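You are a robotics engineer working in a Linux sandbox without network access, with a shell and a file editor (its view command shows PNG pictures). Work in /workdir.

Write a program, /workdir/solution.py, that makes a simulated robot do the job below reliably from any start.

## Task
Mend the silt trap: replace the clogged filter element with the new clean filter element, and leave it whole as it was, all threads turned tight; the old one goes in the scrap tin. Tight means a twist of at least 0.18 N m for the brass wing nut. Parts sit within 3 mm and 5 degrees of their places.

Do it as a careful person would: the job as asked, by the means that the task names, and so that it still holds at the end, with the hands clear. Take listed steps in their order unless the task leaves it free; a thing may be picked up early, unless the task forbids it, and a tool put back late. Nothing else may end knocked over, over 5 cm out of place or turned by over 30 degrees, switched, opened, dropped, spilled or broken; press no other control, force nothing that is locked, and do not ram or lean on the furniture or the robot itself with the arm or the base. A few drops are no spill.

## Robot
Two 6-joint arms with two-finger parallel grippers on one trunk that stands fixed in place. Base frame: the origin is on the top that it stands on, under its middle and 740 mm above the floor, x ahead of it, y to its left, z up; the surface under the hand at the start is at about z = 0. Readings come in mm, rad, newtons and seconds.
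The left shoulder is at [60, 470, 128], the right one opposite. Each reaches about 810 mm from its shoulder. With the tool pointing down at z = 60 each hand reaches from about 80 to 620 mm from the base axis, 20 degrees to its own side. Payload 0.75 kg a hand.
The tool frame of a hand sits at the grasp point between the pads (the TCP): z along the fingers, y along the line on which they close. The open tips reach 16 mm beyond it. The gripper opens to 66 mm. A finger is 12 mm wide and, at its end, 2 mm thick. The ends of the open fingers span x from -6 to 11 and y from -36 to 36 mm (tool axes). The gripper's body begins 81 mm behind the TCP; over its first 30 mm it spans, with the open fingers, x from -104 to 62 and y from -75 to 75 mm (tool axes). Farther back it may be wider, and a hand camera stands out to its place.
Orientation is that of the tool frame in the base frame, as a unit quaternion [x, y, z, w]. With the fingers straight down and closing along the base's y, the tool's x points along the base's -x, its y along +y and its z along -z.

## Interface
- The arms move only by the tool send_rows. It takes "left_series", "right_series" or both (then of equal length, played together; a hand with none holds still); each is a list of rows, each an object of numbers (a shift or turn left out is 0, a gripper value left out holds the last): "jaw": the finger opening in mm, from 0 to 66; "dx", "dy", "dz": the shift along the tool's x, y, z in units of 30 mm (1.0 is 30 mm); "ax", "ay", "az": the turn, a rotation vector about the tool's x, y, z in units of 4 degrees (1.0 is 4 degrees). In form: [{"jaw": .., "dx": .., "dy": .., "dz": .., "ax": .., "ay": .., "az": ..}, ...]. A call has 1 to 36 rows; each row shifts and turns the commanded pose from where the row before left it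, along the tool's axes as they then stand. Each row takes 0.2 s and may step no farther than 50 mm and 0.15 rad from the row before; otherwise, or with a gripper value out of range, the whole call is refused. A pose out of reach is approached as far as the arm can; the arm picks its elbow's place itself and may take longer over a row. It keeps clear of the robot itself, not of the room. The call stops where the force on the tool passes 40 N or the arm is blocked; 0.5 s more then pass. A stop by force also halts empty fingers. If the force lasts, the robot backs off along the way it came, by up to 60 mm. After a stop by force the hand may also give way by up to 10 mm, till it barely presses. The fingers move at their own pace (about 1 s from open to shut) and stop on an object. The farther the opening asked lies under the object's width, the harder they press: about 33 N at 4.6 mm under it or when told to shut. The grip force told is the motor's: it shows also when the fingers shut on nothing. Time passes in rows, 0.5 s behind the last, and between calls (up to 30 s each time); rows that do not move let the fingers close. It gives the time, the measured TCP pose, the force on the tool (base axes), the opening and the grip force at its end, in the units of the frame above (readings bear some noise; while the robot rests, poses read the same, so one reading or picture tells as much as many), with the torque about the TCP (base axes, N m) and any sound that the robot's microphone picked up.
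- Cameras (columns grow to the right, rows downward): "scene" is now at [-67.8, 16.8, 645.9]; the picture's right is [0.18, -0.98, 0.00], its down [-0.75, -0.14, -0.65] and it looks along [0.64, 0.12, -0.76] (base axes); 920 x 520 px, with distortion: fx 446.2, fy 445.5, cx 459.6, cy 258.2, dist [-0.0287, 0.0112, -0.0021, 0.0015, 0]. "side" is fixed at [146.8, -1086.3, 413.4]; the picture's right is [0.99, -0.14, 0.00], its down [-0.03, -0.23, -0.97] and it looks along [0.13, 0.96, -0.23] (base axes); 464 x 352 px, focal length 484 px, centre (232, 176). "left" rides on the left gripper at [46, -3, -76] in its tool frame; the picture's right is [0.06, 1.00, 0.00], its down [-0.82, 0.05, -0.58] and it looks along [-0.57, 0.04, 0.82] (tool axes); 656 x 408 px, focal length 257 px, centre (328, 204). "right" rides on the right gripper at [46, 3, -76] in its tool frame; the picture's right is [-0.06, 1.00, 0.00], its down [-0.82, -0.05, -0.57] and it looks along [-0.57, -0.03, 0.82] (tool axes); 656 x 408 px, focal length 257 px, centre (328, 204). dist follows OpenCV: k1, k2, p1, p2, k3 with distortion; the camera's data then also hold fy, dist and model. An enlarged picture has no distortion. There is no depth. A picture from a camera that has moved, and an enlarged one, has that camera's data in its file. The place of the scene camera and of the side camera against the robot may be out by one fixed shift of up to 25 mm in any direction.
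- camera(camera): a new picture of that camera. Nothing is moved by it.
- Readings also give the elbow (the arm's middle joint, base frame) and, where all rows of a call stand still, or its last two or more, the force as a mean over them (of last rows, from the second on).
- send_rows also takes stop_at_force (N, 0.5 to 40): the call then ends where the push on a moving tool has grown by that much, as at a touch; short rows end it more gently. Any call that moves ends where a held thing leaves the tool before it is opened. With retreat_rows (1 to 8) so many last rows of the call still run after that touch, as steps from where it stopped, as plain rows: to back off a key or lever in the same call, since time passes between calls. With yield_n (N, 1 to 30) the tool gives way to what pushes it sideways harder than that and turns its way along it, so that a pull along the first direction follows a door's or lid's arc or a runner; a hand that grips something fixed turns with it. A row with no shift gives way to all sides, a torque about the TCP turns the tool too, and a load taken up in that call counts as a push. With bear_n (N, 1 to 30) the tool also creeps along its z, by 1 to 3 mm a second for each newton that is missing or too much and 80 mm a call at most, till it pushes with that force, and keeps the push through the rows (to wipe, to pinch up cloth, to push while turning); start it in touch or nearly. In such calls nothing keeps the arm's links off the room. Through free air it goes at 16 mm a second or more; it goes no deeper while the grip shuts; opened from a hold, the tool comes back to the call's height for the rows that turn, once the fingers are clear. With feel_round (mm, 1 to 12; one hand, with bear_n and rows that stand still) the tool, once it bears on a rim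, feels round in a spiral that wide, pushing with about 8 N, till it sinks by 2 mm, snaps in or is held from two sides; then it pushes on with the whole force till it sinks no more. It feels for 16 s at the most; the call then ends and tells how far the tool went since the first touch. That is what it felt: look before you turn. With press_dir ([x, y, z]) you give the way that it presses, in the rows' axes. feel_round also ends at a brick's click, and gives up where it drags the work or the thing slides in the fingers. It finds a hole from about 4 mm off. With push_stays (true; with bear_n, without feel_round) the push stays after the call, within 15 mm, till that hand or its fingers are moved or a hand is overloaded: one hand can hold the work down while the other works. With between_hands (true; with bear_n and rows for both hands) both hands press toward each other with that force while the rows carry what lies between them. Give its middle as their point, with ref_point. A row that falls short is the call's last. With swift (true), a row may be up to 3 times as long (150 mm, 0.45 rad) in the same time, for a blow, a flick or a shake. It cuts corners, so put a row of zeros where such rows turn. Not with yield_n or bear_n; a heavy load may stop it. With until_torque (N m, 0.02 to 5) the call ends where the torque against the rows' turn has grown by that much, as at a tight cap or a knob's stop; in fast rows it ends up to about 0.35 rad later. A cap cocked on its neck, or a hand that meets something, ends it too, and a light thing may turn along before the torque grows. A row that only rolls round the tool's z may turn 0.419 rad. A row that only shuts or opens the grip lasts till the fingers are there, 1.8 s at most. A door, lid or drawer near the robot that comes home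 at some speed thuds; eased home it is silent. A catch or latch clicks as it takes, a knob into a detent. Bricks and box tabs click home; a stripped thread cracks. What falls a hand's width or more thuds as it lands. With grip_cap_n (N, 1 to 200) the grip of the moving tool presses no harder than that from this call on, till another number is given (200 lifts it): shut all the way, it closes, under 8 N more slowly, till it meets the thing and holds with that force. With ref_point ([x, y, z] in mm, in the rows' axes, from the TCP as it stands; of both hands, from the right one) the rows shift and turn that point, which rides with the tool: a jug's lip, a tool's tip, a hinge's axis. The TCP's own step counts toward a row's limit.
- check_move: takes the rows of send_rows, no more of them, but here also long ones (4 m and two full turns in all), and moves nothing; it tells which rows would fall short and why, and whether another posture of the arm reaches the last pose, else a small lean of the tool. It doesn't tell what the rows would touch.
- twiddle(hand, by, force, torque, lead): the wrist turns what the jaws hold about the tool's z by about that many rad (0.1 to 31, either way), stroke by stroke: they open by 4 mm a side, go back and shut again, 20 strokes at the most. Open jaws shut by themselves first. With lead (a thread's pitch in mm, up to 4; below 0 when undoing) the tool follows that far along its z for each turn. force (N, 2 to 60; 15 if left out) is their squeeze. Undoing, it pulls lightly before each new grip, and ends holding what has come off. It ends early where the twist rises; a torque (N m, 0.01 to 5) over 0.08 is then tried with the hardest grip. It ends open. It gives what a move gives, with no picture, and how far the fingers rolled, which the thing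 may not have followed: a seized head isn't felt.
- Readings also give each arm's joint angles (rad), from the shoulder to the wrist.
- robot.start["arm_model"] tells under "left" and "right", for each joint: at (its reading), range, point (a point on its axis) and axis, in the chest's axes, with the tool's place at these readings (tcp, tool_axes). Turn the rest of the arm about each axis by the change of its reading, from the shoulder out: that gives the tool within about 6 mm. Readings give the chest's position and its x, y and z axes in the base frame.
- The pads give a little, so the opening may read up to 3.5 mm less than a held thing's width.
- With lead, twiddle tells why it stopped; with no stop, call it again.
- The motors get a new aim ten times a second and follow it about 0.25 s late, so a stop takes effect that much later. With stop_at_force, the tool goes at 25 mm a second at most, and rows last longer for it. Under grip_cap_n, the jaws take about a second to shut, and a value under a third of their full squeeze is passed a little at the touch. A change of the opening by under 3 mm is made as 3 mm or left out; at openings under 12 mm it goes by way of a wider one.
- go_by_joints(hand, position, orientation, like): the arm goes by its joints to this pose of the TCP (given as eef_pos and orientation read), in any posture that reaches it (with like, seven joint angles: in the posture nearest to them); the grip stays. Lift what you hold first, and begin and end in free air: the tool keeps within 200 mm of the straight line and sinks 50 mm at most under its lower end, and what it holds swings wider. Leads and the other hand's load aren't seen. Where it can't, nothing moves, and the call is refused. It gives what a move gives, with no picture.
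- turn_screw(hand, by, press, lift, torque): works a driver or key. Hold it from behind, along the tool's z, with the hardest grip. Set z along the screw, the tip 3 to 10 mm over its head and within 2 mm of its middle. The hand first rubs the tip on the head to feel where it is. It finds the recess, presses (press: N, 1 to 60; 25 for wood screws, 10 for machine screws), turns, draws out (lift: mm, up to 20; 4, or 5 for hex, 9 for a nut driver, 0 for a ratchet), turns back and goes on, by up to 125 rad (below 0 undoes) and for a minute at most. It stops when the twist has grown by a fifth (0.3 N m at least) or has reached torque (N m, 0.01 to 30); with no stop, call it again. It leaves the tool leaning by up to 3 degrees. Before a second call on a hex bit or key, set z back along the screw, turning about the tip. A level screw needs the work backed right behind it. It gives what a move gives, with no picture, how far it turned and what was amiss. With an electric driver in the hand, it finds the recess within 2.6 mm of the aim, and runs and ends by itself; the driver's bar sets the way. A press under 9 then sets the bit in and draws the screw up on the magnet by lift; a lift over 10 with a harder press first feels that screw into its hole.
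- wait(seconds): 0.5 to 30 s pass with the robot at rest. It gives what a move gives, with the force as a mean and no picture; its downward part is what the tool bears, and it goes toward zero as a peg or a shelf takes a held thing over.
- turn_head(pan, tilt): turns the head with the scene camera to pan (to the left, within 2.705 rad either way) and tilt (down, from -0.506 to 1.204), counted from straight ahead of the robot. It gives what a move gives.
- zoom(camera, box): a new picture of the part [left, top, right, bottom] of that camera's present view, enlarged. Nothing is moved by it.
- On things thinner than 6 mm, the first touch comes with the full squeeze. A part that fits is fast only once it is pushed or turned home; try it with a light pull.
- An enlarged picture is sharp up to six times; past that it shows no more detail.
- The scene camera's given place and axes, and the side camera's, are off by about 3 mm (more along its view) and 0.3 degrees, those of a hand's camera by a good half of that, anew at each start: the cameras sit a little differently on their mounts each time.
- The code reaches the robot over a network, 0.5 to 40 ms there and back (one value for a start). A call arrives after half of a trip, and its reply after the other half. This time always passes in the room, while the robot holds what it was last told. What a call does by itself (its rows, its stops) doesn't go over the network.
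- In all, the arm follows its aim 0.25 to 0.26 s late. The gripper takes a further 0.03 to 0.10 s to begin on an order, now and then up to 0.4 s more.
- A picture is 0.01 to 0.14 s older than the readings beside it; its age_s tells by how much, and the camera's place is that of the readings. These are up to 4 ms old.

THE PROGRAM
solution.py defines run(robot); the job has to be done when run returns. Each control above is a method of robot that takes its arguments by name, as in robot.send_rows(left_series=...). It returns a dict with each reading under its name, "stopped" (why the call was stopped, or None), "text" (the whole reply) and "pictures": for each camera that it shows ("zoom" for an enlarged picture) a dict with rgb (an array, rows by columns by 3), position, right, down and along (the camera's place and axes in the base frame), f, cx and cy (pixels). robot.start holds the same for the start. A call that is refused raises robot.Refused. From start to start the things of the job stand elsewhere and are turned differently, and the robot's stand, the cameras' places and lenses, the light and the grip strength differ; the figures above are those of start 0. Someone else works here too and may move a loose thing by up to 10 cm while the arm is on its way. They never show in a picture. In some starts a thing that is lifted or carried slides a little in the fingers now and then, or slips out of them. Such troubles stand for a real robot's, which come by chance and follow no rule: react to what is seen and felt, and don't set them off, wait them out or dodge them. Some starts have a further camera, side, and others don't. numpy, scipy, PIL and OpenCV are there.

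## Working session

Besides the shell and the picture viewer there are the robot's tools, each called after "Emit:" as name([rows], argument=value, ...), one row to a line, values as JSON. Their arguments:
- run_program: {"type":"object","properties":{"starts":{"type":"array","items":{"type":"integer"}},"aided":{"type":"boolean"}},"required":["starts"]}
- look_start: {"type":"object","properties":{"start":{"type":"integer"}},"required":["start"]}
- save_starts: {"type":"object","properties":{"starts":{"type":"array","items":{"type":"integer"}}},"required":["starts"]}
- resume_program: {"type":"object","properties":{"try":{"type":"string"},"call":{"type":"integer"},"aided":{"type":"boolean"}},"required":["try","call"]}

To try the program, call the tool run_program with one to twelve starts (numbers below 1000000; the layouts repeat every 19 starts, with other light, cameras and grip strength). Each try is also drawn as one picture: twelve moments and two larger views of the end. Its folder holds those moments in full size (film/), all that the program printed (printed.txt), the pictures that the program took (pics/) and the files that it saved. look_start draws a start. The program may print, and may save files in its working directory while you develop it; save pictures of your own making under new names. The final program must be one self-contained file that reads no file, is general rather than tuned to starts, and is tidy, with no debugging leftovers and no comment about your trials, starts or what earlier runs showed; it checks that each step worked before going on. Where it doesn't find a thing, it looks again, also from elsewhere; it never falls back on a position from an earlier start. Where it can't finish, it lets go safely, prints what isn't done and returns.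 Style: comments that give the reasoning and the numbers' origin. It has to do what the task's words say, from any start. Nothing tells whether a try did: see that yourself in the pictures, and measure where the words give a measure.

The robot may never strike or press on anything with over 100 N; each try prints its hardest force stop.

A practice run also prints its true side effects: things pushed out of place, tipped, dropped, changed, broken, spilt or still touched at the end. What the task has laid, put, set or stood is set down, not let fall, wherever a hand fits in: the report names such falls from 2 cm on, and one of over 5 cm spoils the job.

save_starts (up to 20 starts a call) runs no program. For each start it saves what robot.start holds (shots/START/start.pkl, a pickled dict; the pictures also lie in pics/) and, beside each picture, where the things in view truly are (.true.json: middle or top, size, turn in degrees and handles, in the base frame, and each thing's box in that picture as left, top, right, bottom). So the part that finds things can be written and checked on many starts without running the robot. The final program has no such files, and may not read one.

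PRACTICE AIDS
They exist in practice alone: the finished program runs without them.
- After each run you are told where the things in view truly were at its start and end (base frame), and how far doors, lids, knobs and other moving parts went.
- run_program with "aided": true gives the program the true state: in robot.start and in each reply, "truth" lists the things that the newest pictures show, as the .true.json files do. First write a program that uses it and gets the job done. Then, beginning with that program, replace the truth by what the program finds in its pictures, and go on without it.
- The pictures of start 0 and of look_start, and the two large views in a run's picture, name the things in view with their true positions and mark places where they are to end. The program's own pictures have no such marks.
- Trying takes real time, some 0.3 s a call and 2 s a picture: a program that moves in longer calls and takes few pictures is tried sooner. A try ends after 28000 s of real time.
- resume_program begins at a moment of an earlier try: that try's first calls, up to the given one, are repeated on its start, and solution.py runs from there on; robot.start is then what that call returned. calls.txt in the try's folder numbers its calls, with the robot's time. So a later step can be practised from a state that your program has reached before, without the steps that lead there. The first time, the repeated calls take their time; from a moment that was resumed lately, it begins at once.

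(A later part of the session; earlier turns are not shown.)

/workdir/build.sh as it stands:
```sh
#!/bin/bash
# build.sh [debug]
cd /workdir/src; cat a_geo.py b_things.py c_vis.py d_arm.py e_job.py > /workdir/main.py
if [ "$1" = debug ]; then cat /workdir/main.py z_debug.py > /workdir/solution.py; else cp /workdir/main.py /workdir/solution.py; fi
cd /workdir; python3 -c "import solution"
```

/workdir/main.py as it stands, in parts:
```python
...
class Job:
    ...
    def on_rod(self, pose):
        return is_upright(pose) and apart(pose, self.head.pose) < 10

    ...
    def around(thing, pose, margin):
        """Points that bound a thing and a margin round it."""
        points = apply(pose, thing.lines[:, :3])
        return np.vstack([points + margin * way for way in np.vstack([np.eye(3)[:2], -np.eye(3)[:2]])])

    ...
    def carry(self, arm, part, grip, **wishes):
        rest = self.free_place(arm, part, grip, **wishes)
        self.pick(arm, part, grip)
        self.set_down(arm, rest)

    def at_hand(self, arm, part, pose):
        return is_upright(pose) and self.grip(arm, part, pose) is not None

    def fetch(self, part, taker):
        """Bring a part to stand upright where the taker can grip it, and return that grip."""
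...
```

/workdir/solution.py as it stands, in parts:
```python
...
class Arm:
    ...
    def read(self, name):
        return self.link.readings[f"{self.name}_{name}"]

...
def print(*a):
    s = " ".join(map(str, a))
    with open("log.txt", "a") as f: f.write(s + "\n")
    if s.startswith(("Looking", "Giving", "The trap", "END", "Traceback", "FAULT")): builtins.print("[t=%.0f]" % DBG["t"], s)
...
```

```bash
cd /workdir && cat src/d_arm.py
```

```text
# ---------------------------------------------------------------------------- an arm

JOINTS = [0, 1, 3, 4, 5, 6]  # the readings hold a seventh joint that this arm lacks
STIFFNESS = np.array([170, 110, 200, 85, 85, 40.0])  # N m/rad, from torque against lag
ROLL_LIMIT = 2.9  # the last joint's range, less what calibration and lag may add
# The mast, its foot and the arms' feet as upright posts: x, y, radius, top.
ROBOT_POSTS = [(-5, 0, 28, 700), (0, 0, 52, 30),
               *((60, y, *size) for y in (-470, 470) for size in ((105, 30), (68, 170)))]


class Link:
    """The robot, and its newest readings."""

    def __init__(self, robot):
        self.robot, self.readings = robot, robot.start

    def call(self, control, **arguments):
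        try:
            reply = getattr(self.robot, control)(**arguments)
        except self.robot.Refused as refusal:
            raise Trouble(f"{control} was refused: {refusal}")
        if "left_eef_pos" in reply:
            self.readings = reply
        return reply

    def zoom(self, camera, pose, points):
        box = zoom_box(self.robot.start["pictures"][camera], pose, points)
        return self.call("zoom", camera=camera, box=[float(edge) for edge in box])["pictures"]["zoom"]


class Arm:
    """Kinematics and motion of one arm.

    The joints' readings are off by fixed angles (offset, found by calibration); all angles and
    poses here include them. The joints are soft and sticky, so each is commanded past its goal by
    the width of its friction band, and the readings then tell what is left to trim.
    """

    def __init__(self, link, name):
        self.link, self.name = link, name
        start = link.robot.start
        model = start["arm_model"][name]
        shoulder, elbow, wrist, tcp = np.array([*np.array(model["point"])[[1, 3, 5]], model["tcp"]])
        self.shoulder = shoulder + start["chest position"]
        self.upper, self.fore, self.hand = np.linalg.norm([elbow - shoulder, wrist - elbow, tcp - wrist], axis=1)
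        self.crank = model["at"][3] - np.arccos(unit(elbow - shoulder) @ unit(wrist - elbow))
        self.sense = model["axis"][0][2]  # the arms are mirror images
        self.limits = np.array(model["range"])[JOINTS].T
        self.offset = np.zeros(6)
        self.anchor()
        self.told_mount = inv(self.pose) @ camera_pose(start["pictures"][name])
        self.mount = self.told_mount
        self.load = self.held = None  # the part in the hand, and its pose in the tool frame

    def frames(self, q):
        steps = (shift(*self.shoulder) @ turn(z=self.sense * q[0]), turn(y=q[1] + self.crank),
                 shift(z=self.upper) @ turn(y=q[2] - self.crank), shift(z=self.fore) @ turn(z=self.sense * q[3]),
                 turn(y=q[4]), turn(z=self.sense * q[5]), shift(z=self.hand))
        return np.array(list(itertools.accumulate(steps, np.matmul)))

    def forward(self, q):
        return self.frames(q)[-1]

    def jacobian(self, q, point=-1):
        frames = self.frames(q)
        axes = np.array([f[:3, 1] if j in (1, 2, 4) else self.sense * f[:3, 2] for j, f in enumerate(frames[:6])])
        return np.c_[np.cross(axes, frames[point, :3, 3] - frames[:6, :3, 3]), axes].T

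    def inverse(self, pose, margin=0.02):
        """The joint angles for a tool pose, elbow up and wrist bent down; None if out of reach.

        All joints keep the margin from their stops, and the elbow 0.2 rad more from stretched.
        """
        x, y, z = apply(pose, (0, 0, -self.hand)) - self.shoulder
        out = np.hypot(x, y)
        cos = (out ** 2 + z ** 2 - self.upper ** 2 - self.fore ** 2) / (2 * self.upper * self.fore)
        if cos > np.cos(0.2 + margin) or out < 150:
            return None
        bend = np.arccos(cos)
        lean = np.arctan2(out, z) - np.arctan2(self.fore * np.sin(bend), self.upper + self.fore * cos)
        wrist = (turn(z=np.arctan2(y, x)) @ turn(y=lean + bend)).T @ pose
        q = np.array([self.sense * np.arctan2(y, x), lean - self.crank, bend + self.crank,
                      self.sense * np.arctan2(wrist[1, 2], wrist[0, 2]), np.arccos(np.clip(wrist[2, 2], -1, 1)),
                      self.sense * np.arctan2(wrist[2, 1], -wrist[2, 0])])
        return q if ((q - self.offset - self.limits) * [[1], [-1]]).min() > margin else None

    def reaches(self, pose):
        """Whether the arm can work at this pose: with room to trim, and the wrist well bent."""
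        q = self.inverse(pose, margin=0.1)
        return q is not None and q[4] > 0.3 and abs(q[3]) < 1.6 and abs(q[5]) < ROLL_LIMIT

    def raised(self, pose, height):
        """The pose lifted to that height, or as near to it as the arm gets."""
        poses = (shift(z=z) @ pose for z in np.arange(height - pose[2, 3], 0, -2))
        return next((lifted for lifted in poses if self.inverse(lifted, margin=0.07) is not None), pose)

    def read(self, name):
        return self.link.readings[f"{self.name}_{name}"]

    @property
    def q(self):
        """The joint angles. They are told to 0.001 rad only, so the TCP's reading refines them."""
        q = np.array(self.read("joint angles"))[JOINTS]
        slopes = self.jacobian(q)[:3] / 0.15
        rest = (self.read("eef_pos") - self.forward(q)[:3, 3]) / 0.15
        return q + np.linalg.solve(slopes.T @ slopes + np.eye(6) / 0.0006 ** 2, slopes.T @ rest) + self.offset

    @property
    def pose(self):
        return self.forward(self.q)

    def band(self, q):
        """Middle and half width of the lag at which each joint sticks; measured against reach."""
        frames = self.frames(q)
        weight = 0.75 * frames[4, :3, 3] + 0.25 * frames[6, :3, 3]
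        shoulder, elbow = (weight - frames[1:3, :3, 3]) @ frames[0, :3, 0]
        middle = np.array([0, 5.5 - 0.058 * shoulder, -0.0236 * elbow, 0, 0, 0]) / 1000
        return middle + self.bias, np.array([2.3, 1.8 + 0.037 * shoulder, 2 + 0.017 * abs(elbow), 3, 4.3, 1.5]) / 1000

    def anchor(self):
        """Estimate from the motors' torques where the robot is aiming, as after a stop."""
        q, self.bias = self.q, np.zeros(6)
        force = self.link.readings.get(f"{self.name}_mean force", self.read("ft_force"))
        torques = self.jacobian(q, point=4).T @ np.r_[np.array(force) / 1000, self.read("torque")]
        self.aim = q + self.band(q)[0] - torques / STIFFNESS

    def send(self, aims, **options):
        """Command these joint angles in turn. Returns why the robot stopped, if it did."""
        rows, last = [], self.aim
        for aim in aims:
            step = inv(self.forward(last - self.offset)) @ self.forward(aim - self.offset)
            rolls = abs(aim - last)[:5].max() < 1e-9
            angle = max(np.linalg.norm(rotvec(step)), abs(aim - last).max())
            count = int(max(np.linalg.norm(step[:3, 3]) / 45, angle / (0.41 if rolls else 0.14))) + 1
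            poses = [self.forward(q - self.offset) for q in np.linspace(last, aim, count + 1)]
            for before, after in zip(poses, poses[1:]):
                step = inv(before) @ after
                values = zip(("dx", "dy", "dz", "ax", "ay", "az"), np.r_[step[:3, 3] / 30, rotvec(step) / rad(4)])
                rows.append({key: float(value) for key, value in values if abs(value) > 1e-7})
            last = aim
        for first in range(0, len(rows), 36):
            reply = self.link.call("send_rows", **{f"{self.name}_series": rows[first:first + 36]}, **options)
            if reply["stopped"]:
                self.anchor()
                return reply["stopped"]
        self.aim = last
        return None

    def follow(self, path):
        """Lead each joint along the path by its friction band, then rest it in the band's middle."""
        at, side, aims = self.q, np.zeros(6), []
        for q in path:
            moves = abs(q - at) > 0.0007
            side = np.where(moves, np.sign(q - at), side)
            middle, half = self.band(q)
            if not aims and abs(q - at).max() > 0.01:
                aims.append(at + middle + side * half)
            at = np.where(moves, q, at)
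            aims.append(at + middle + side * half)
        stopped = self.send([*aims, aims[-1], at + middle])
        if stopped:
            raise Trouble(f"the {self.name} arm stopped: {stopped}")
        self.bias += 0.3 * abs(side) * np.clip(at - self.q, -0.008, 0.008)

    def correct_aim(self, goal):
        """In free air friction leaves a miss of up to 4 mm. The rest is an error in the assumed aim."""
        miss = np.linalg.norm((goal - self.pose)[:3, 3])
        if miss > 4:
            self.aim = self.aim - (1 - 4 / miss) * (self.inverse(goal) - self.q)

    def line(self, start, goal, step):
        """Joint angles along a straight line of the TCP; None if a part of it is out of reach."""
        first, last = self.inverse(start), self.inverse(goal)
        if last is None:
            return None
        first = self.q if first is None else first
        count = int(max(np.linalg.norm((goal - start)[:3, 3]) / step, abs(last - first).max() / 0.1)) + 1
        path = []
        for part in np.linspace(0, 1, count + 1)[1:]:
            pose = self.forward(first + part * (last - first))
            pose[:3, 3] = (start + part * (goal - start))[:3, 3]
            path.append(self.inverse(pose))
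        return None if any(q is None for q in path) else path

    def go(self, goal, step=20.0, trims=3):
        """Move straight to the goal, step mm a row."""
        path = self.line(self.pose, goal, step)
        if path is None:
            raise Trouble(f"the {self.name} arm can't reach there")
        self.follow(path)
        self.trim(goal, trims)

    def trim(self, goal, rounds=3):
        """Close in on the goal. A joint that starts again jumps a little, so use as few as will do."""
        tolerance = np.array([0.5, 0.5, 1.0, 0.008, 0.008, 0.008])
        for _ in range(rounds):
            q = self.q
            error = difference(goal, self.forward(q)) / tolerance
            if max(np.hypot(*error[:2]), *abs(error[2:])) < 1:
                return
            slopes, choices = self.jacobian(q) / tolerance[:, None], []
            for big in ([], [2], [0], [0, 2], [1, 2], [0, 1, 2]):
                used, change = [*big, 3, 4, 5], np.zeros(6)
                change[used] = np.linalg.lstsq(slopes[:, used], error, rcond=None)[0]
                choices.append((np.sum((error - slopes @ change) ** 2) + np.sum((0.001 * slopes[:, used]) ** 2), change))
            self.follow([q + min(choices, key=lambda choice: choice[0])[1]])

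    def roll(self, angle, step=0.4, rest=0, **options):
        """Turn the last joint alone; to the left as seen from above, with the fingers down."""
        count = int(abs(angle) / step) + 1
        aims = [self.aim - np.eye(6)[5] * self.sense * angle * (i + 1) / count for i in range(count)]
        return self.send(aims + aims[-1:] * rest, **options)

    @property
    def rolled(self):
        return -self.sense * self.q[5]

    def jaw(self, opening, **options):
        self.link.call("send_rows", **{f"{self.name}_series": [{"jaw": float(opening)}]}, **options)

    def holds(self, part):
        return abs(self.read("grip_width") - part.width) < 4

    def picture(self, points=None):
        """A picture from the hand camera, and the tool's pose as it was taken."""
        picture = self.link.zoom(self.name, self.pose @ self.mount, points)
        q = self.inverse(camera_pose(picture) @ inv(self.told_mount))
        return picture, self.pose if q is None else self.forward(q + self.offset)
```

```bash
cd /workdir && sed -n 1,360p src/e_job.py
```

```text
# ---------------------------------------------------------------------------- the job

# The share of an outline that has to lie on edges: where a thing is expected, anywhere else, and
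# to end a search early. The thing itself gives 0.5 to 0.95; clutter seldom gives over 0.4.
SEEN, FOUND, SURE = 0.45, 0.5, 0.6
LEANS = 0.05  # a thing at rest may lean about this much, caught on a rim or an edge
HOVER = 55.0  # from this far back the open fingers clear any part, and the camera sees it well
CLEAR = 25.0  # room kept on the way: the arm may sag by 16 mm in a fast move
LIFT = 30.0  # a part is lifted and lowered slowly over this height
SQUEEZE = 25.0  # N: holds the heaviest part and dents none
PINCH = DOWN @ shift(*-TIPS)  # the tool's pose with the fingertips at the origin
GRIP_LEANS = rad([0, 18, 35])  # a leaning hand reaches farther, and nearer to tall things
# A lying part is stood up with the hand leaning 50 degrees, camera down, and so 40 degrees the
# other way afterwards: in both poses the gripper's body then stays 30 mm over the bench.
STAND_UP_LEAN = rad(50)
# The outside of the hand in the tool frame, from the robot's description: open fingers, body,
# camera and wrist.
FINGERS = np.array([(TIPS[0] + x * (5 + 0.2 * back), y * (35 + 0.5 * back), TIPS[2] - back)
                    for x, y, back in grid((-1, 1), (-1, 1), (0, 20, 40, 60))])
BODY = np.vstack([grid(np.linspace(-104, 62, 8), np.linspace(-75, 75, 7), (-81, -111)),
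                  grid((46, 70), (-25, 25), (-70,)), ring(45, -200, 8)[:, :3]])
HAND = np.vstack([FINGERS, BODY])

# The nut is turned with the half-open fingers between its wings, like a dog clutch: a pinch on
# the wing tips slips at 0.3 N m. The hub is 17 mm wide and the wings span 44 mm.
CLUTCH_OPENING, CLUTCH_FREE = 27.0, 58.0
CLUTCH_HEIGHT = 138.0  # of the fingertips: 7 mm over the bowl, within the wings over all the thread
CLUTCH_PLAY = rad(47.5)  # from square to the wings until a finger meets them
THREAD = 6  # mm, and so turns at a pitch of 1 mm
TIGHT = 0.36  # N m: twice what is asked, as the wrist's friction blurs the reading
JAMMED = 0.6  # N m: more than a tight nut takes, and half of what drags the trap round


class Job:
    def __init__(self, robot):
        self.link = Link(robot)
        self.arms = [Arm(self.link, "left"), Arm(self.link, "right")]
        things = make_things()
        self.board, self.head, self.closed, self.tin = (things[n] for n in ("board", "head", "closed", "tin"))
        self.parts = [things[n] for n in ("nut", "bowl", "disc", "old", "clean")]
        self.nut, self.bowl, self.disc, self.old, self.clean = self.parts
        self.fitter = None  # the arm that works on the trap
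        self.scene_pose = camera_pose(robot.start["pictures"]["scene"])
        self.scene_error = np.eye(4)  # from where the head camera is said to be to where it is
        self.wound = (2 * THREAD + 1) * np.pi  # how far the nut has to turn, at most, to come off
        self.tight = False
        self.setbacks = 0  # since a step last worked

    # ------------------------------------------------------------ what stands where

    def standing(self, *but):
        """The things whose place is known and that are in no hand."""
        but = [*but, *(arm.load for arm in self.arms)]
        return [thing for thing in (self.head, self.tin, *self.parts) if thing.pose is not None and thing not in but]

    def nearest(self, pose):
        """The arms, the one whose shoulder is nearer to the pose first."""
        return sorted(self.arms, key=lambda arm: apart(shift(*arm.shoulder), pose))

    def on_rod(self, pose):
        return is_upright(pose) and apart(pose, self.head.pose) < 10

    def seat(self, part):
        """The height to which a part slides down the rod."""
        return part.seat + (THREAD if part is self.nut else 0)

    def is_seated(self, part):
        return self.on_rod(part.pose) and part.pose[2, 3] < self.seat(part) + 3

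    def in_tin(self, part):
        return self.ground(part.middle(part.pose)) == TIN_FLOOR

    def ground(self, points):
        """The height of what is under each point: table, board, the tin's floor or the trap's plate."""
        height = np.zeros(np.shape(points)[:-1])
        for thing, top in ((self.board, BOARD_TOP), (self.tin, TIN_FLOOR), (self.head, PLATE_TOP)):
            if thing.pose is not None:
                inside = abs(apply(inv(thing.pose), points)[..., :2]) < thing.lines[:, :2].max(0)
                height = np.where(inside.all(-1), top, height)
        return height

    def resting(self, thing, x, y, yaw, lying=False):
        """The pose of a thing at rest on the bench, with its middle over x, y."""
        ground = self.ground((x, y, 0))
        if lying:
            return shift(x, y, ground + thing.half_width) @ turn(z=yaw) @ LYING @ shift(z=-thing.height / 2)
        return shift(x, y, ground) @ turn(z=yaw)

    def posts(self, *but):
        """All that the hand has to keep clear of, as upright posts: x, y, radius, top."""
        posts = list(ROBOT_POSTS)
        for thing in self.standing(*but):
            if thing is self.head:
                posts += [(*thing.pose[:2, 3], 35, ROD_TOP + 6)]
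                posts += [(*apply(thing.pose, (0, y, 0))[:2], 25, 48) for y in (-65, 65)]
            elif thing is self.tin:
                posts += [(x, y, 3, z) for x, y, z in apply(thing.pose, rectangle(-58, 58, -58, 58, 30, 15)[:, :3])]
            else:
                x, y, z = thing.middle(thing.pose)
                half = thing.height / 2
                posts += [(x, y, thing.radius, z + half) if is_upright(thing.pose)
                          else (x, y, np.hypot(thing.radius, half), z + thing.half_width)]
        return np.array(posts, float)

    @staticmethod
    def room(points, posts):
        """The least distance between the points and the posts."""
        beside = np.linalg.norm(points[:, None, :2] - posts[:, :2], axis=2) - posts[:, 2]
        return np.maximum(beside, points[:, None, 2] - posts[:, 3]).min()

    # ------------------------------------------------------------ looking

    def view(self, arm, points=None):
        """A view of the points from an arm's camera, or from the head's if arm is None."""
        screens = [(thing, thing.solid, thing.pose) for thing in self.standing()]
        if arm is None:
            picture = self.link.zoom("scene", self.scene_error @ self.scene_pose, points)
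            self.scene_pose = camera_pose(picture)
            return View(picture, self.scene_error @ self.scene_pose, screens)
        picture, tool = arm.picture(points)
        screens.append((None, fingers(arm.read("grip_width"))[1], tool))
        if arm.load:
            screens.append((arm.load, arm.load.solid, tool @ arm.held))
        return View(picture, tool @ arm.mount, screens, tool)

    @staticmethod
    def around(thing, pose, margin):
        """Points that bound a thing and a margin round it."""
        points = apply(pose, thing.lines[:, :3])
        return np.vstack([points + margin * way for way in np.vstack([np.eye(3)[:2], -np.eye(3)[:2]])])

    def shows_turn(self, thing, pose):
        return thing in (self.nut, self.tin, self.head) or not is_upright(pose)

    def variants(self, thing, pose, span):
        """A level pose as the thing may truly rest: turned within span either way, or leaning."""
        yaws = np.linspace(-span, span, 2 * int(span / 0.1) + 1) if self.shows_turn(thing, pose) else [0]
        leans = [(0, 0, 0)]
        if thing is self.nut and not is_upright(pose):
            leans += [(0, 0, -0.27), (0, 0, 0.27), (0, 0.61, 0)]  # it rests on its hub and one wing, or both
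        if thing is self.bowl and self.on_rod(pose):
            leans += list(ring(0.07, 0, 6)[:, :3])  # its foot can catch on the cup's rim
        middle, half = shift(*thing.middle(pose)), shift(z=thing.height / 2)
        return [middle @ turn(z=yaw) @ inv(middle) @ pose @ half @ turn(*lean) @ inv(half)
                for yaw in yaws for lean in leans]

    def sight(self, arm, thing, reach, span):
        """Measure a thing that should be within reach and span of its last pose."""
        view = self.view(arm, self.around(thing, thing.pose, reach + 4))
        doubt = (30, 30, 4, LEANS, LEANS, 0.2 if self.shows_turn(thing, thing.pose) else 0.001)
        pose, share = fit(view, thing, self.variants(thing, thing.pose, span), reach, doubt, depth=max(8, reach / 2))
        if share < SEEN:
            raise Trouble(f"the {thing.name} is not where it was")
        thing.rest(pose)

    def sight_load(self, arm, view=None):
        """Measure the part in the hand, and tell whether it was seen.

        It can slide along the pads and swing between them.
        """
        part = arm.load
        if not arm.holds(part):
            raise Trouble(f"the {part.name} has left the hand")
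        view = view or self.view(arm, self.around(part, arm.pose @ arm.held, 16))
        pads = view.tool @ shift(*TIPS)
        guesses = [pads @ turn(y=swing) @ shift(z=slide) @ inv(pads) @ view.tool @ arm.held
                   for slide, swing in grid((0, 8, 16), np.linspace(-0.2, 0.2, 5))]
        pose, share = fit(view, part, guesses, 8, (4, 0.7, 4, 0.015, 0.05, 0.02), depth=6, frame=pads)
        if share > SEEN:
            arm.held = inv(view.tool) @ pose
        return share > SEEN

    def sight_head(self, view):
        """The trap's pose as this arm sees it from here; that cancels what calibration has left."""
        pose, share = fit(view, self.head, [self.head.pose], 5, (3, 3, 3, 0.007, 0.007, 0.02), depth=4,
                          frame=shift(*view.tool[:3, 3]))
        if share < SEEN:
            raise Trouble("the trap is not to be seen")
        return pose

    def gaze(self, pan=0.0):
        self.link.call("turn_head", pan=pan, tilt=1.05)  # tilted so, the head sees all of the bench

    def outlooks(self):
        """Take up one outlook on the bench after another, and yield whose camera has it."""
        self.park(*self.arms)
        for pan in (0.0, 0.6, -0.6):
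            self.gaze(pan)
            yield None
        for arm in self.arms:  # what the trap hides from the head shows from the sides
            side = np.sign(arm.shoulder[1])
            self.travel(arm, shift(380, 260 * side, 250) @ turn(z=-side * np.pi / 2) @ DOWN, trims=0)
            yield arm

    def is_possible(self, thing, pose):
        """Whether the thing can be there: nothing else is, not even the other element."""
        middle = thing.middle(pose)
        if self.head.pose is not None and self.on_rod(pose):
            return all(np.linalg.norm(middle - other.middle(other.pose)) > 8 for other in self.standing(self.head))
        return self.room(middle[None], self.posts()) > 0.7 * thing.half_width

    def search(self, thing, trials, near=None):
        """The pose of a thing that may be anywhere.

        trials turns likely places into what to try: guesses, their reach and their doubt.
        """
        masked = self.standing(None if thing is self.disc else self.tin)  # the disc is red like the tin
        best, best_share = None, FOUND
        for arm in self.outlooks():
            places = likely_places(self.view(arm), thing, masked, near)
            for guesses, reach, doubt in trials(itertools.islice(places, 5)):
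                view = self.view(arm, self.around(thing, guesses[0], 15 + reach))
                pose, share = fit(view, thing, guesses, reach, doubt, depth=reach / 2)
                if share > best_share and self.is_possible(thing, pose):
                    best, best_share = pose, share
                if best_share > SURE:
                    return best
        if best is None:
            raise Trouble(f"the {thing.name} is not to be found")
        return best

    def find(self, thing):
        """Find a loose thing: back on the rod, near its last place or anywhere, upright or lying."""
        def trials(places):
            if last is not None and thing is not self.tin:
                poses = [self.head.pose @ shift(z=z) for z in np.arange(thing.seat, ROD_TOP, 3)]
                poses = [variant for pose in poses for variant in self.variants(thing, pose, np.pi / 2)]
                yield poses, 4, (3, 3, 10, LEANS, LEANS, 0.2)
                places = itertools.chain([thing.middle(last)[:2]], places)
            for x, y in places:
                poses = self.variants(thing, self.resting(thing, x, y, 0), np.pi / (4 if thing is self.tin else 2))
                if thing is not self.tin:
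                    # An element looks the same from both ends. Its top is taken to point as it did
                    # before, or the way it has toppled.
                    way = (-1, 0) if last is None else 100 * last[:2, 2] + (x, y) - last[:2, 3]
                    lying = self.resting(thing, x, y, np.arctan2(way[1], way[0]), lying=True)
                    poses += self.variants(thing, lying, np.pi / 2 if thing in (self.old, self.clean) else np.pi)
                yield poses, 30, (50, 50, 1, LEANS, LEANS, 0.2)

        last, thing.pose = thing.pose, None
        try:
            thing.rest(self.search(thing, trials, near=None if last is None else thing.middle(last)))
        except Trouble:
            thing.pose = last
            raise

    def follow_trap(self):
        """The trap stands loose on its board. If it has moved, so has all that is on its rod."""
        view = self.view(next(self.outlooks()), self.around(self.head, self.head.pose, 44))
        guesses = self.variants(self.head, self.head.pose, 0.6)
        pose, share = fit(view, self.head, guesses, 40, (30, 30, 1, 0.006, 0.006, 0.2))
        if share > FOUND:
            move = shift(*pose[:2, 3]) @ turn(z=heading(pose)) @ inv(self.head.pose)
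            for thing in [thing for thing in self.standing() if self.on_rod(thing.pose)]:
                thing.pose = move @ thing.pose

    def look_round(self):
        """See with the head camera that all things are where they were, and find any that isn't."""
        self.follow_trap()
        for thing in (self.tin, *self.parts):
            covered = thing in (self.disc, self.old, self.clean) and self.on_rod(thing.pose) and self.on_rod(self.bowl.pose)
            if not covered:
                view = self.view(next(self.outlooks()), self.around(thing, thing.pose, 12))
                if fit(view, thing, self.variants(thing, thing.pose, 0.1), 4, (3, 3, 3, LEANS, LEANS, 0.1))[1] < SEEN:
                    self.find(thing)

    # ------------------------------------------------------------ getting ready

    def survey(self):
        """Find the trap and calibrate both arms and the head camera on it; then find the rest."""
        def trials(places):
            for x, y in places:
                poses = [shift(x, y) @ turn(z=yaw) for yaw in np.arange(-np.pi, np.pi, 0.07)]
                yield poses, 30, (50, 50, 20, 0.006, 0.006, 0.1)

        trap = self.search(self.closed, trials)
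        self.head.pose = shift(*trap[:2, 3]) @ turn(z=heading(trap))
        self.calibrate()
        self.fitter = self.nearest(self.head.pose)[0]
        self.scene_error = shift(*(self.head.pose - trap)[:3, 3])
        for part in (self.old, self.disc, self.bowl, self.nut):
            part.pose = self.head.pose @ shift(z=part.seat)
        guesses = [self.head.pose @ turn(z=yaw) for yaw in np.arange(-0.1, 0.11, 0.02)]
        for arm in self.outlooks():
            pose, share = fit(self.view(arm), self.board, guesses, 120, (200, 200, 2, 0.005, 0.005, 0.1), depth=60)
            if share > SEEN:
                self.board.pose = pose
                break
        else:
            raise Trouble("the trap's board is not to be found")
        self.find(self.tin)
        self.find(self.clean)

    def observe(self, arm):
        """Look at the closed trap from three sides, and set the camera's mount by the fingertips.

        Returns for each view the joint angles and the camera's pose in the trap's frame.
        """
        x, y = self.head.pose[:2, 3] - arm.shoulder[:2]
        seen, tips, expected = [], [], self.head.pose
        for aside in rad([0, -45, 45, -20, 20]):
            station = shift(*expected[:2, 3], 215) @ turn(z=np.arctan2(y, x) + aside) @ shift(x=-115) @ DOWN
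            if len(seen) == 3 or not arm.reaches(station):
                continue
            self.travel(arm, station, trims=0)
            picture, tool = arm.picture()
            hand, bulk = fingers(arm.read("grip_width"))
            view = View(picture, tool @ arm.mount, [(hand, bulk, tool)])
            pose, share = fit(view, hand, [tool], 6, (5, 5, 5, 1e-5, 1e-5, 1e-5), depth=8, frame=tool)
            if share > SEEN:
                tips.append((inv(tool) @ pose)[:3, 3])
            guesses = [expected @ turn(z=yaw) for yaw in rad(np.arange(-12, 13, 2))]
            pose, share = fit(view, self.closed, guesses, 60, (50, 50, 50, 0.1, 0.1, 0.2), depth=40)
            if share > FOUND:
                seen.append((arm.inverse(tool), inv(pose) @ view.pose))
                expected = shift(*pose[:2, 3]) @ turn(z=heading(self.head.pose))
        if len(seen) < 2 or not tips:
            raise Trouble(f"the {arm.name} hand camera doesn't show the trap and the fingers")
        arm.mount = shift(*-np.median(tips, 0)) @ arm.mount
        return seen

    def calibrate(self):
        """Find the joint offsets, camera axes and trap pose with which all views of the trap agree."""
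        views = [self.observe(arm) for arm in self.arms]
        # The joints are off by more the nearer they are to the hand, a camera's axes by 0.2 degrees.
        doubt = np.r_[np.tile(rad([0.8, 0.6, 0.7, 1.5, 2, 4, 0.2, 0.2, 0.2]), 2), 25, 25, 0.1]
        noise = np.repeat([0.7, rad(0.2)], 3)  # what play and sag leave at the camera

        def unpack(values):
            return values[:18].reshape(2, 9), shift(*values[18:20]) @ self.head.pose @ turn(z=values[20])

        def residuals(values):
            errors, trap = unpack(values)
            misses = [difference(arm.forward(q + error[:6]) @ arm.mount @ turn(*error[6:]), trap @ camera) / noise
                      for arm, error, seen in zip(self.arms, errors, views) for q, camera in seen]
            return np.r_[np.ravel(misses), values / doubt]

        errors, self.head.pose = unpack(least_squares(residuals, np.zeros(21), x_scale=doubt).x)
        for arm, error in zip(self.arms, errors):
            arm.offset, arm.aim, arm.mount = error[:6], arm.aim + error[:6], arm.mount @ turn(*error[6:])

    # ------------------------------------------------------------ moving about

    def park(self, *arms):
        """Take the arms out to their own sides, clear of the work and of the head camera's view."""
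        for arm in arms:
            place = shift(290, 0.95 * arm.shoulder[1], 250) @ DOWN
            if apart(arm.pose, place) > 40 or arm.pose[2, 3] < 230:
                self.cross(arm, place, trims=0)

    def travel(self, arm, goal, trims=2):
        self.park(*(other for other in self.arms if other is not arm))
        self.cross(arm, goal, trims)

    def route(self, arm, start, goal, part, held):
        """The corners of a way up, over and down, no higher than it takes; None if there is none."""
        posts, corners, most = self.posts(part), None, 0.0
        cloud = np.vstack([HAND, apply(held, part.lines[::4, :3])]) if part else HAND
        lowest = max(start[2, 3], goal[2, 3])
        for height in (lowest, *np.arange(lowest + 15, 320, 15)):
```

```bash
cd /workdir && sed -n 361,720p src/e_job.py
```

```text
            up, over = arm.raised(start, height), arm.raised(goal, height)
            path = arm.line(up, over, 20)
            if path:
                points = np.vstack([apply(pose, cloud) for pose in (up, *map(arm.forward, path))])
                room = min(self.room(points, posts), points[:, 2].min() - BOARD_TOP)
                if room > most + 1:
                    corners, most = (start, up, over, goal), room
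                if room > CLEAR:
                    break
        return corners

    def cross(self, arm, goal, trims):
        corners = self.route(arm, arm.pose, goal, arm.load, arm.held)
        if corners is None:
            raise Trouble(f"the {arm.name} arm has no clear way")
        for before, corner in zip(corners, corners[1:]):
            if abs(before - corner).max() > 0.01:
                arm.go(corner, trims=0)
                arm.correct_aim(corner)
        arm.trim(goal, trims)

    def fits(self, arm, tool, posts, need=6.0):
        """Whether the arm can bring its hand to this pose from behind, and lift it from there."""
        poses = (tool, tool @ shift(z=-HOVER), shift(z=HOVER) @ tool)
        # The fingertips may come close to the bench, the rest no closer than 8 mm.
        low = np.vstack([apply(tool, FINGERS), apply(tool, BODY) - (0, 0, 8)]) + grid((-3, 3), (-3, 3), (0,))[:, None]
        return (all(map(arm.reaches, poses)) and (low[..., 2] > self.ground(low)).all()
                and self.room(np.vstack([apply(pose, HAND) for pose in poses]), posts) > need)

    def grip(self, arm, part, pose, lean=0.0):
        """The tool's pose in the part's frame for a grip that the arm can take; None if there is none."""
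        dip = 5 * np.sin(lean)  # of a leaning fingertip's corner
        if is_upright(pose):
            ways = (0, np.pi) if part is self.nut else np.arange(12) * np.pi / 6 - heading(pose)
            grips = [shift(z=part.hold + dip) @ turn(z=way) @ turn(y=-lean) @ PINCH for way in ways]
        else:
            # The fingertips go a little nearer the top than the middle, and 10 mm past the axis if
            # the bench lets them.
            depth = min(10, (part.half_width - dip - 1) / np.cos(lean))
            grips = [shift(z=0.57 * part.height) @ inv(LYING) @ turn(z=way) @ turn(y=-lean) @ shift(z=-depth) @ PINCH
                     for way in ((np.pi,) if lean == STAND_UP_LEAN else (0, np.pi))]
        # The hand faces ahead if it can. When a step fails again and again, it tries other sides.
        wish = (0, 0, 0.6, -0.6)[self.setbacks % 4]
        grips.sort(key=lambda grip: abs(heading(pose @ grip) - wish))
        stack = [thing for thing in self.standing() if self.on_rod(thing.pose)] if self.on_rod(pose) else []
        posts = self.posts(part, *stack)
        return next((grip for need in (15, 6) for grip in grips if self.fits(arm, pose @ grip, posts, need)), None)

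    def free_place(self, arm, part, grip, lying=False, then=None):
        """A pose near the trap to which the arm can carry the part, and for which then(pose) holds."""
        posts, start = self.posts(part), shift(z=LIFT) @ part.pose @ grip
        places = grid(np.arange(120, 480, 10), np.arange(-400, 401, 10), [0])
        # Without a further wish the part stays on the arm's own side, since the middle is the
        # only stretch where one arm can leave things for the other.
        if then is None:
            places = places[places[:, 1] * np.sign(arm.shoulder[1]) > 100]
        for place in sorted(places, key=lambda place: np.hypot(*(place[:2] - (150, self.head.pose[1, 3])))):
            if np.ptp(self.ground(place + ring(45, 0, 16)[:, :3])) > 0 or self.room(place[None], posts) < 70:
                continue
            rests = [self.resting(part, *place[:2], yaw, lying) for yaw in np.arange(12) * np.pi / 6 - heading(grip)]
            for rest in sorted(rests, key=lambda rest: abs(heading(rest @ grip))):
                if (self.fits(arm, rest @ grip, posts) and (then is None or then(rest))
                        and self.route(arm, start, shift(z=LIFT) @ rest @ grip, part, inv(grip))):
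                    return rest
        raise Trouble(f"there is no free place for the {part.name}")

    # ------------------------------------------------------------ taking and placing

    def pick(self, arm, part, grip):
        """Look, take the part and lift it clear."""
        back = shift(z=-HOVER)
        arm.jaw(OPEN)
        self.travel(arm, part.pose @ grip @ back, trims=1)
        planned = part.pose
        for reach in (25, 6, 6):
            self.sight(arm, part, reach, reach / 60)
            if apart(part.pose, planned) > 12:
                raise Trouble(f"the {part.name} has been moved")
            if np.linalg.norm(difference(part.pose @ grip @ back, arm.pose)[:3]) < 4:
                break
            arm.go(part.pose @ grip @ back, trims=1)
        arm.go(part.pose @ grip, step=6)
        arm.jaw(0, grip_cap_n=SQUEEZE)
        if not arm.holds(part):
            raise Trouble(f"the grip missed the {part.name}")
        arm.load, arm.held = part, inv(arm.pose) @ part.pose
        arm.held[1, 3] = 0  # the pads have centred it
        self.lift(arm)

    def lift(self, arm):
        """Lift the part in the hand off the bench or off the rod, with a light pull at first."""
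        part, start = arm.load, arm.pose
        pose = start @ arm.held
        arm.go(shift(z=14) @ start, step=3, trims=1)
        if arm.pose[2, 3] < start[2, 3] + 5:
            arm.go(start, step=3, trims=0)
            arm.load = None
            raise Trouble(f"the {part.name} doesn't come up")
        arm.go(shift(z=ROD_TOP + 12 - pose[2, 3] if self.on_rod(pose) else LIFT) @ start, step=6, trims=1)
        self.sight_load(arm)

    def let_go(self, arm):
        """Open the hand, draw it back and see that the part has stayed."""
        part, tool = arm.load, arm.pose
        part.rest(tool @ arm.held)
        arm.load = None
        arm.jaw(OPEN)
        arm.go(tool @ shift(z=-HOVER), step=8, trims=0)
        self.sight(arm, part, 10, 0.2)

    def set_down(self, arm, rest):
        self.travel(arm, shift(z=LIFT) @ rest @ inv(arm.held), trims=1)
        self.sight_load(arm)
        goal = rest @ inv(arm.held)
        arm.go(shift(z=10) @ goal, step=6, trims=1)
        # The soft joints make 2 mm of overtravel a push of about 1 N.
        arm.go(shift(z=-2) @ goal, step=3, trims=2)
        self.let_go(arm)

    def carry(self, arm, part, grip, **wishes):
        rest = self.free_place(arm, part, grip, **wishes)
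        self.pick(arm, part, grip)
        self.set_down(arm, rest)

    def at_hand(self, arm, part, pose):
        return is_upright(pose) and self.grip(arm, part, pose) is not None

    def fetch(self, part, taker):
        """Bring a part to stand upright where the taker can grip it, and return that grip."""
        for _ in range(4):
            if self.at_hand(taker, part, part.pose):
                return self.grip(taker, part, part.pose)
            upright = is_upright(part.pose)
            leans = GRIP_LEANS if upright else (STAND_UP_LEAN, *GRIP_LEANS)
            for lean, arm in itertools.product(leans, self.nearest(part.pose)):
                grip = self.grip(arm, part, part.pose, lean)
                if grip is None:
                    continue
                if upright or lean == STAND_UP_LEAN:
                    self.carry(arm, part, grip, then=lambda pose: self.at_hand(taker, part, pose))
                else:  # it can't be stood up from here: lay it where it can
                    self.carry(arm, part, grip, lying=True,
                               then=lambda pose: self.grip(arm, part, pose, STAND_UP_LEAN) is not None)
                break
            else:
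                break
        raise Trouble(f"the {part.name} can't be gripped where it is")

    def put_aside(self, arm):
        """Take the part in the hand to a free place."""
        part, part.pose = arm.load, arm.pose @ arm.held
        rest = self.free_place(arm, part, inv(arm.held), lying=not is_upright(part.pose))
        if self.on_rod(part.pose) and part.pose[2, 3] < ROD_TOP:
            self.lift(arm)
        self.set_down(arm, rest)

    @staticmethod
    def lower(arm):
        """Lower the hand until it no longer follows, since its load rests on something."""
        for _ in range(25):
            goal = shift(z=-10) @ arm.pose
            arm.go(goal, step=3, trims=1)
            if arm.pose[2, 3] > goal[2, 3] + 5:
                return

    def free_hands(self):
        """Set down whatever is still held, open the hands and raise them."""
        for arm in self.arms:
            for way_down in (self.put_aside, self.lower):
                if arm.load and arm.holds(arm.load):
                    with contextlib.suppress(Trouble):
                        way_down(arm)
            if arm.load:
                arm.load.rest(arm.pose @ arm.held)
                arm.load = None
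            with contextlib.suppress(Trouble):
                arm.jaw(OPEN)
                arm.go(arm.raised(arm.pose, min(arm.pose[2, 3] + 40, 250)), step=8, trims=0)

    # ------------------------------------------------------------ the steps

    def take_off(self, part):
        if part is self.nut:
            self.undo_nut()
        self.carry(self.fitter, part, self.fetch(part, self.fitter))

    def scrap(self, part):
        arm = self.nearest(self.tin.pose)[0]
        if arm is not self.fitter and self.on_rod(part.pose):
            self.carry(self.fitter, part, self.fetch(part, self.fitter), then=lambda pose: self.at_hand(arm, part, pose))
        self.pick(arm, part, self.fetch(part, arm))
        yaw = turn(z=-heading(inv(arm.held)))
        self.travel(arm, shift(*self.tin.pose[:2, 3], 110) @ yaw @ inv(arm.held), trims=0)
        self.gaze()  # the part hides the tin from the hand's own camera
        self.sight(None, self.tin, 30, 0.2)
        self.set_down(arm, shift(*self.tin.pose[:2, 3], TIN_FLOOR) @ yaw)

    def put_on(self, part):
        """Thread a part onto the rod and lower it to its seat."""
        arm, seat = self.fitter, self.seat(part)
        self.pick(arm, part, self.fetch(part, arm))
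        head = self.head.pose
        yaw = turn(z=-heading(inv(arm.held)) - heading(head))

        def tool_at(height):
            return head @ shift(z=height) @ yaw @ inv(arm.held)

        self.travel(arm, tool_at(ROD_TOP + 12), trims=0)
        for gate in part.gates:
            for _ in range(5):
                arm.go(tool_at(gate + 7), step=6)
                view = self.view(arm, np.vstack([self.around(part, arm.pose @ arm.held, 8), self.around(self.head, head, 6)]))
                if not self.sight_load(arm, view):
                    raise Trouble(f"the {part.name} has shifted in the hand")
                head = self.sight_head(view)
                if apart(view.tool @ arm.held, head @ shift(z=gate + 7)) > 1.5:
                    continue
                arm.trim(tool_at(gate + 7))
                below = tool_at(max(gate - 12, seat - 2))
                arm.go(below, step=2, trims=2)
                if arm.pose[2, 3] < below[2, 3] + 6:
                    break
            else:
                raise Trouble(f"the {part.name} doesn't go onto the rod")
        arm.go(tool_at(seat - 2), step=4, trims=2)
        self.let_go(arm)
        if not self.is_seated(part):
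            raise Trouble(f"the {part.name} is not down on its seat")

    def engage(self, way):
        """Centre the wrist on the nut and close the clutch, as far back as the wrist can start.

        way is 1 to undo and -1 to do up. Returns how far the wrist is then turned that way.
        """
        arm, nut = self.fitter, self.nut
        arm.trim(shift(*nut.pose[:2, 3], CLUTCH_HEIGHT + TIPS[2]) @ turn(z=heading(arm.pose)) @ DOWN, 2)
        square = way * (arm.rolled + heading(nut.pose) + np.pi / 2 - heading(arm.pose))
        start = (square + ROLL_LIMIT - 0.1) % np.pi - ROLL_LIMIT + 0.1
        arm.roll(way * start - arm.rolled)
        arm.jaw(CLUTCH_OPENING, grip_cap_n=SQUEEZE)
        if arm.read("grip_width") > CLUTCH_OPENING + 4:
            raise Trouble("the fingers have met the nut's wings")
        return start

    def disengage(self, way):
        """Open the clutch and see how the nut stands now."""
        arm, nut = self.fitter, self.nut
        nut.pose = shift(*nut.pose[:3, 3]) @ turn(z=wrap(heading(arm.pose) + way * (np.pi / 2 - CLUTCH_PLAY), np.pi))
        arm.roll(-way * 0.3)
        arm.jaw(CLUTCH_FREE)
        self.sight(arm, nut, 4, np.pi / 2)

    def approach_nut(self):
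        arm, nut = self.fitter, self.nut
        work = shift(z=CLUTCH_HEIGHT + TIPS[2]) @ DOWN
        arm.jaw(CLUTCH_FREE)
        self.travel(arm, shift(*nut.pose[:2, 3], 35) @ work)
        self.sight(arm, nut, 10, np.pi / 2)
        arm.go(shift(*nut.pose[:2, 3]) @ work, step=5)
        self.sight(arm, nut, 4, 0.2)

    def leave_nut(self):
        self.fitter.go(shift(z=40) @ self.fitter.pose, step=6, trims=0)

    def stroke(self, way, angle):
        """Turn the loose nut by the angle, or as far as one stroke goes; returns how far it went."""
        before = heading(self.nut.pose)
        sweep = min(angle, 2.0 - self.engage(way) - CLUTCH_PLAY)
        if self.fitter.roll(way * (CLUTCH_PLAY + sweep), step=0.25, until_torque=JAMMED):
            raise Trouble("the nut is jammed")
        self.disengage(way)
        return sweep + wrap(way * (heading(self.nut.pose) - before) - sweep, np.pi)

    def undo_nut(self):
        """Turn the nut off its thread, ending with its wings across the robot's view."""
        self.tight = False
        self.approach_nut()
        if self.nut.pose[2, 3] > self.nut.seat + THREAD / 2:
            # A nut that has settled on the rod catches on the thread's start until it is turned in.
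            self.wound += self.stroke(-1, np.pi / 2) + 2 * np.pi
        self.wound -= wrap(heading(self.nut.pose) + self.wound, np.pi)
        for _ in range(20):
            if self.wound < 0.3:
                return self.leave_nut()
            self.wound -= self.stroke(1, self.wound)
        raise Trouble("the nut doesn't turn")

    def tighten(self, nut):
        arm = self.fitter
        self.approach_nut()
        self.wound = (2 * THREAD + 1) * np.pi
        for _ in range(20):
            start = self.engage(-1)
            arm.roll(-0.3, rest=2)
            idle = arm.read("torque")[2]  # the wrist's own friction, felt while the clutch has play
            twist_now = 0.0
            if arm.roll(start + 0.3 - 2.0, step=0.13, until_torque=0.1):
                # The nut has met the bowl. From here the twist grows by about 0.03 N m a step.
                while twist_now < TIGHT and -arm.rolled < ROLL_LIMIT:
                    arm.roll(-0.04, rest=2)
                    twist_now = arm.read("torque")[2] - idle
            self.disengage(-1)
            if twist_now >= TIGHT:
                self.leave_nut()
                if nut.pose[2, 3] > nut.seat + 3:
                    raise Trouble("the nut is tight, but not down on the bowl")
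                self.tight = True
                return
        raise Trouble("the nut doesn't come tight")

    def to_do(self):
        """The steps that are left, going by where the parts are: (text, method, part)."""
        rest = list(itertools.dropwhile(self.is_seated, (self.clean, self.disc, self.bowl, self.nut)))
        steps = []
        if self.clean in rest and not self.at_hand(self.fitter, self.clean, self.clean.pose):
            steps += [("bring the {} within reach", lambda part: self.fetch(part, self.fitter), self.clean)]
        steps += [("take off the {}", self.take_off, part) for part in reversed(rest) if self.on_rod(part.pose)]
        if not self.in_tin(self.old):
            steps += [("put the {} in the tin", self.scrap, self.old)]
        steps += [("fit the {}", self.put_on, part) for part in rest]
        if rest or not self.tight:
            steps += [("tighten the {}", self.tighten, self.nut)]
        return [(text.format(part.name), method, part) for text, method, part in steps]

    def work(self):
        """Do step after step. After any trouble, and at the end, look at everything afresh."""
        for _ in range(40):  # eleven steps at most if nothing goes wrong
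            if not self.to_do():
                self.look_round()
                if not self.to_do():
                    return self.park(*self.arms)
            text, method, part = self.to_do()[0]
            try:
                method(part)
                print(f"Done: {text}.")
                self.setbacks = 0
            except Trouble as trouble:
                self.setbacks += 1
                if self.setbacks > 5:
                    raise
                print(f"Looking again: {trouble}.")
                self.free_hands()
                self.look_round()
        raise Trouble("too much has gone wrong")


def run(robot):
    job, surveyed = Job(robot), False
    try:
        job.survey()
        surveyed = True
        job.work()
        print("The trap is mended.")
    except Trouble as trouble:
        job.free_hands()
        left = "; ".join(text for text, _, _ in job.to_do()) if surveyed else "all of the job"
        print(f"Giving up: {trouble}. Not done: {left}.")
```

```bash
cd /workdir && ./build.sh && awk '{ if (length($0) > 120) print FILENAME": "FNR": "length($0) }' src/[a-e]_*.py; python3 -m pyflakes solution.py 2>&1 | head; grep -n -i -E "truth|open\(|imwrite|pickle|debug|start [0-9]|trial run|sleep" solution.py; wc solution.py
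python3 - <<'E'
import ast,re
src=open('/workdir/solution.py').read()
t=ast.parse(src)
names=set()
for n in ast.walk(t):
    if isinstance(n,(ast.FunctionDef,ast.ClassDef)): names.add(n.name)
for n in t.body:
    if isinstance(n,ast.Assign):
        for x in ast.walk(n.targets[0]):
            if isinstance(x,ast.Name): names.add(x.id)
for n in ast.walk(t):
    if isinstance(n,ast.Attribute) and isinstance(n.ctx,ast.Store): names.add(n.attr)
for n in sorted(names):
    c=len(re.findall(r'\b'+n+r'\b',src))
    if c<2: print('once:',n)
E
```

```text
src/d_arm.py: 205: 121
src/e_job.py: 261: 124
src/e_job.py: 550: 121
src/e_job.py: 572: 126
python3.13: No module named pyflakes
 1401  8886 69841 solution.py
once: run
```

```bash
cd /workdir && cp -r src src_v4 && python3 - <<'E'
from dev.ed import sub
sub('d_arm.py','''                choices.append((np.sum((error - slopes @ change) ** 2) + np.sum((0.001 * slopes[:, used]) ** 2), change))
''','''                cost = np.sum((error - slopes @ change) ** 2) + np.sum((0.001 * slopes[:, used]) ** 2)
                choices.append((cost, change))
''')
sub('e_job.py','''            covered = thing in (self.disc, self.old, self.clean) and self.on_rod(thing.pose) and self.on_rod(self.bowl.pose)
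            if not covered:
''','''            inner = thing in (self.disc, self.old, self.clean)
            if not (inner and self.on_rod(thing.pose) and self.on_rod(self.bowl.pose)):  # the bowl hides those
''')
sub('e_job.py','''            self.carry(self.fitter, part, self.fetch(part, self.fitter), then=lambda pose: self.at_hand(arm, part, pose))
''','''            grip = self.fetch(part, self.fitter)
            self.carry(self.fitter, part, grip, then=lambda pose: self.at_hand(arm, part, pose))
''')
sub('e_job.py','''                view = self.view(arm, np.vstack([self.around(part, arm.pose @ arm.held, 8), self.around(self.head, head, 6)]))
''','''                both = np.vstack([self.around(part, arm.pose @ arm.held, 8), self.around(self.head, head, 6)])
                view = self.view(arm, both)
''')
E
./build.sh && awk '{ if (length($0) > 120) print FILENAME": "FNR": "length($0) }' solution.py; cmp solution.py main.py && echo clean
```

```text
clean
```

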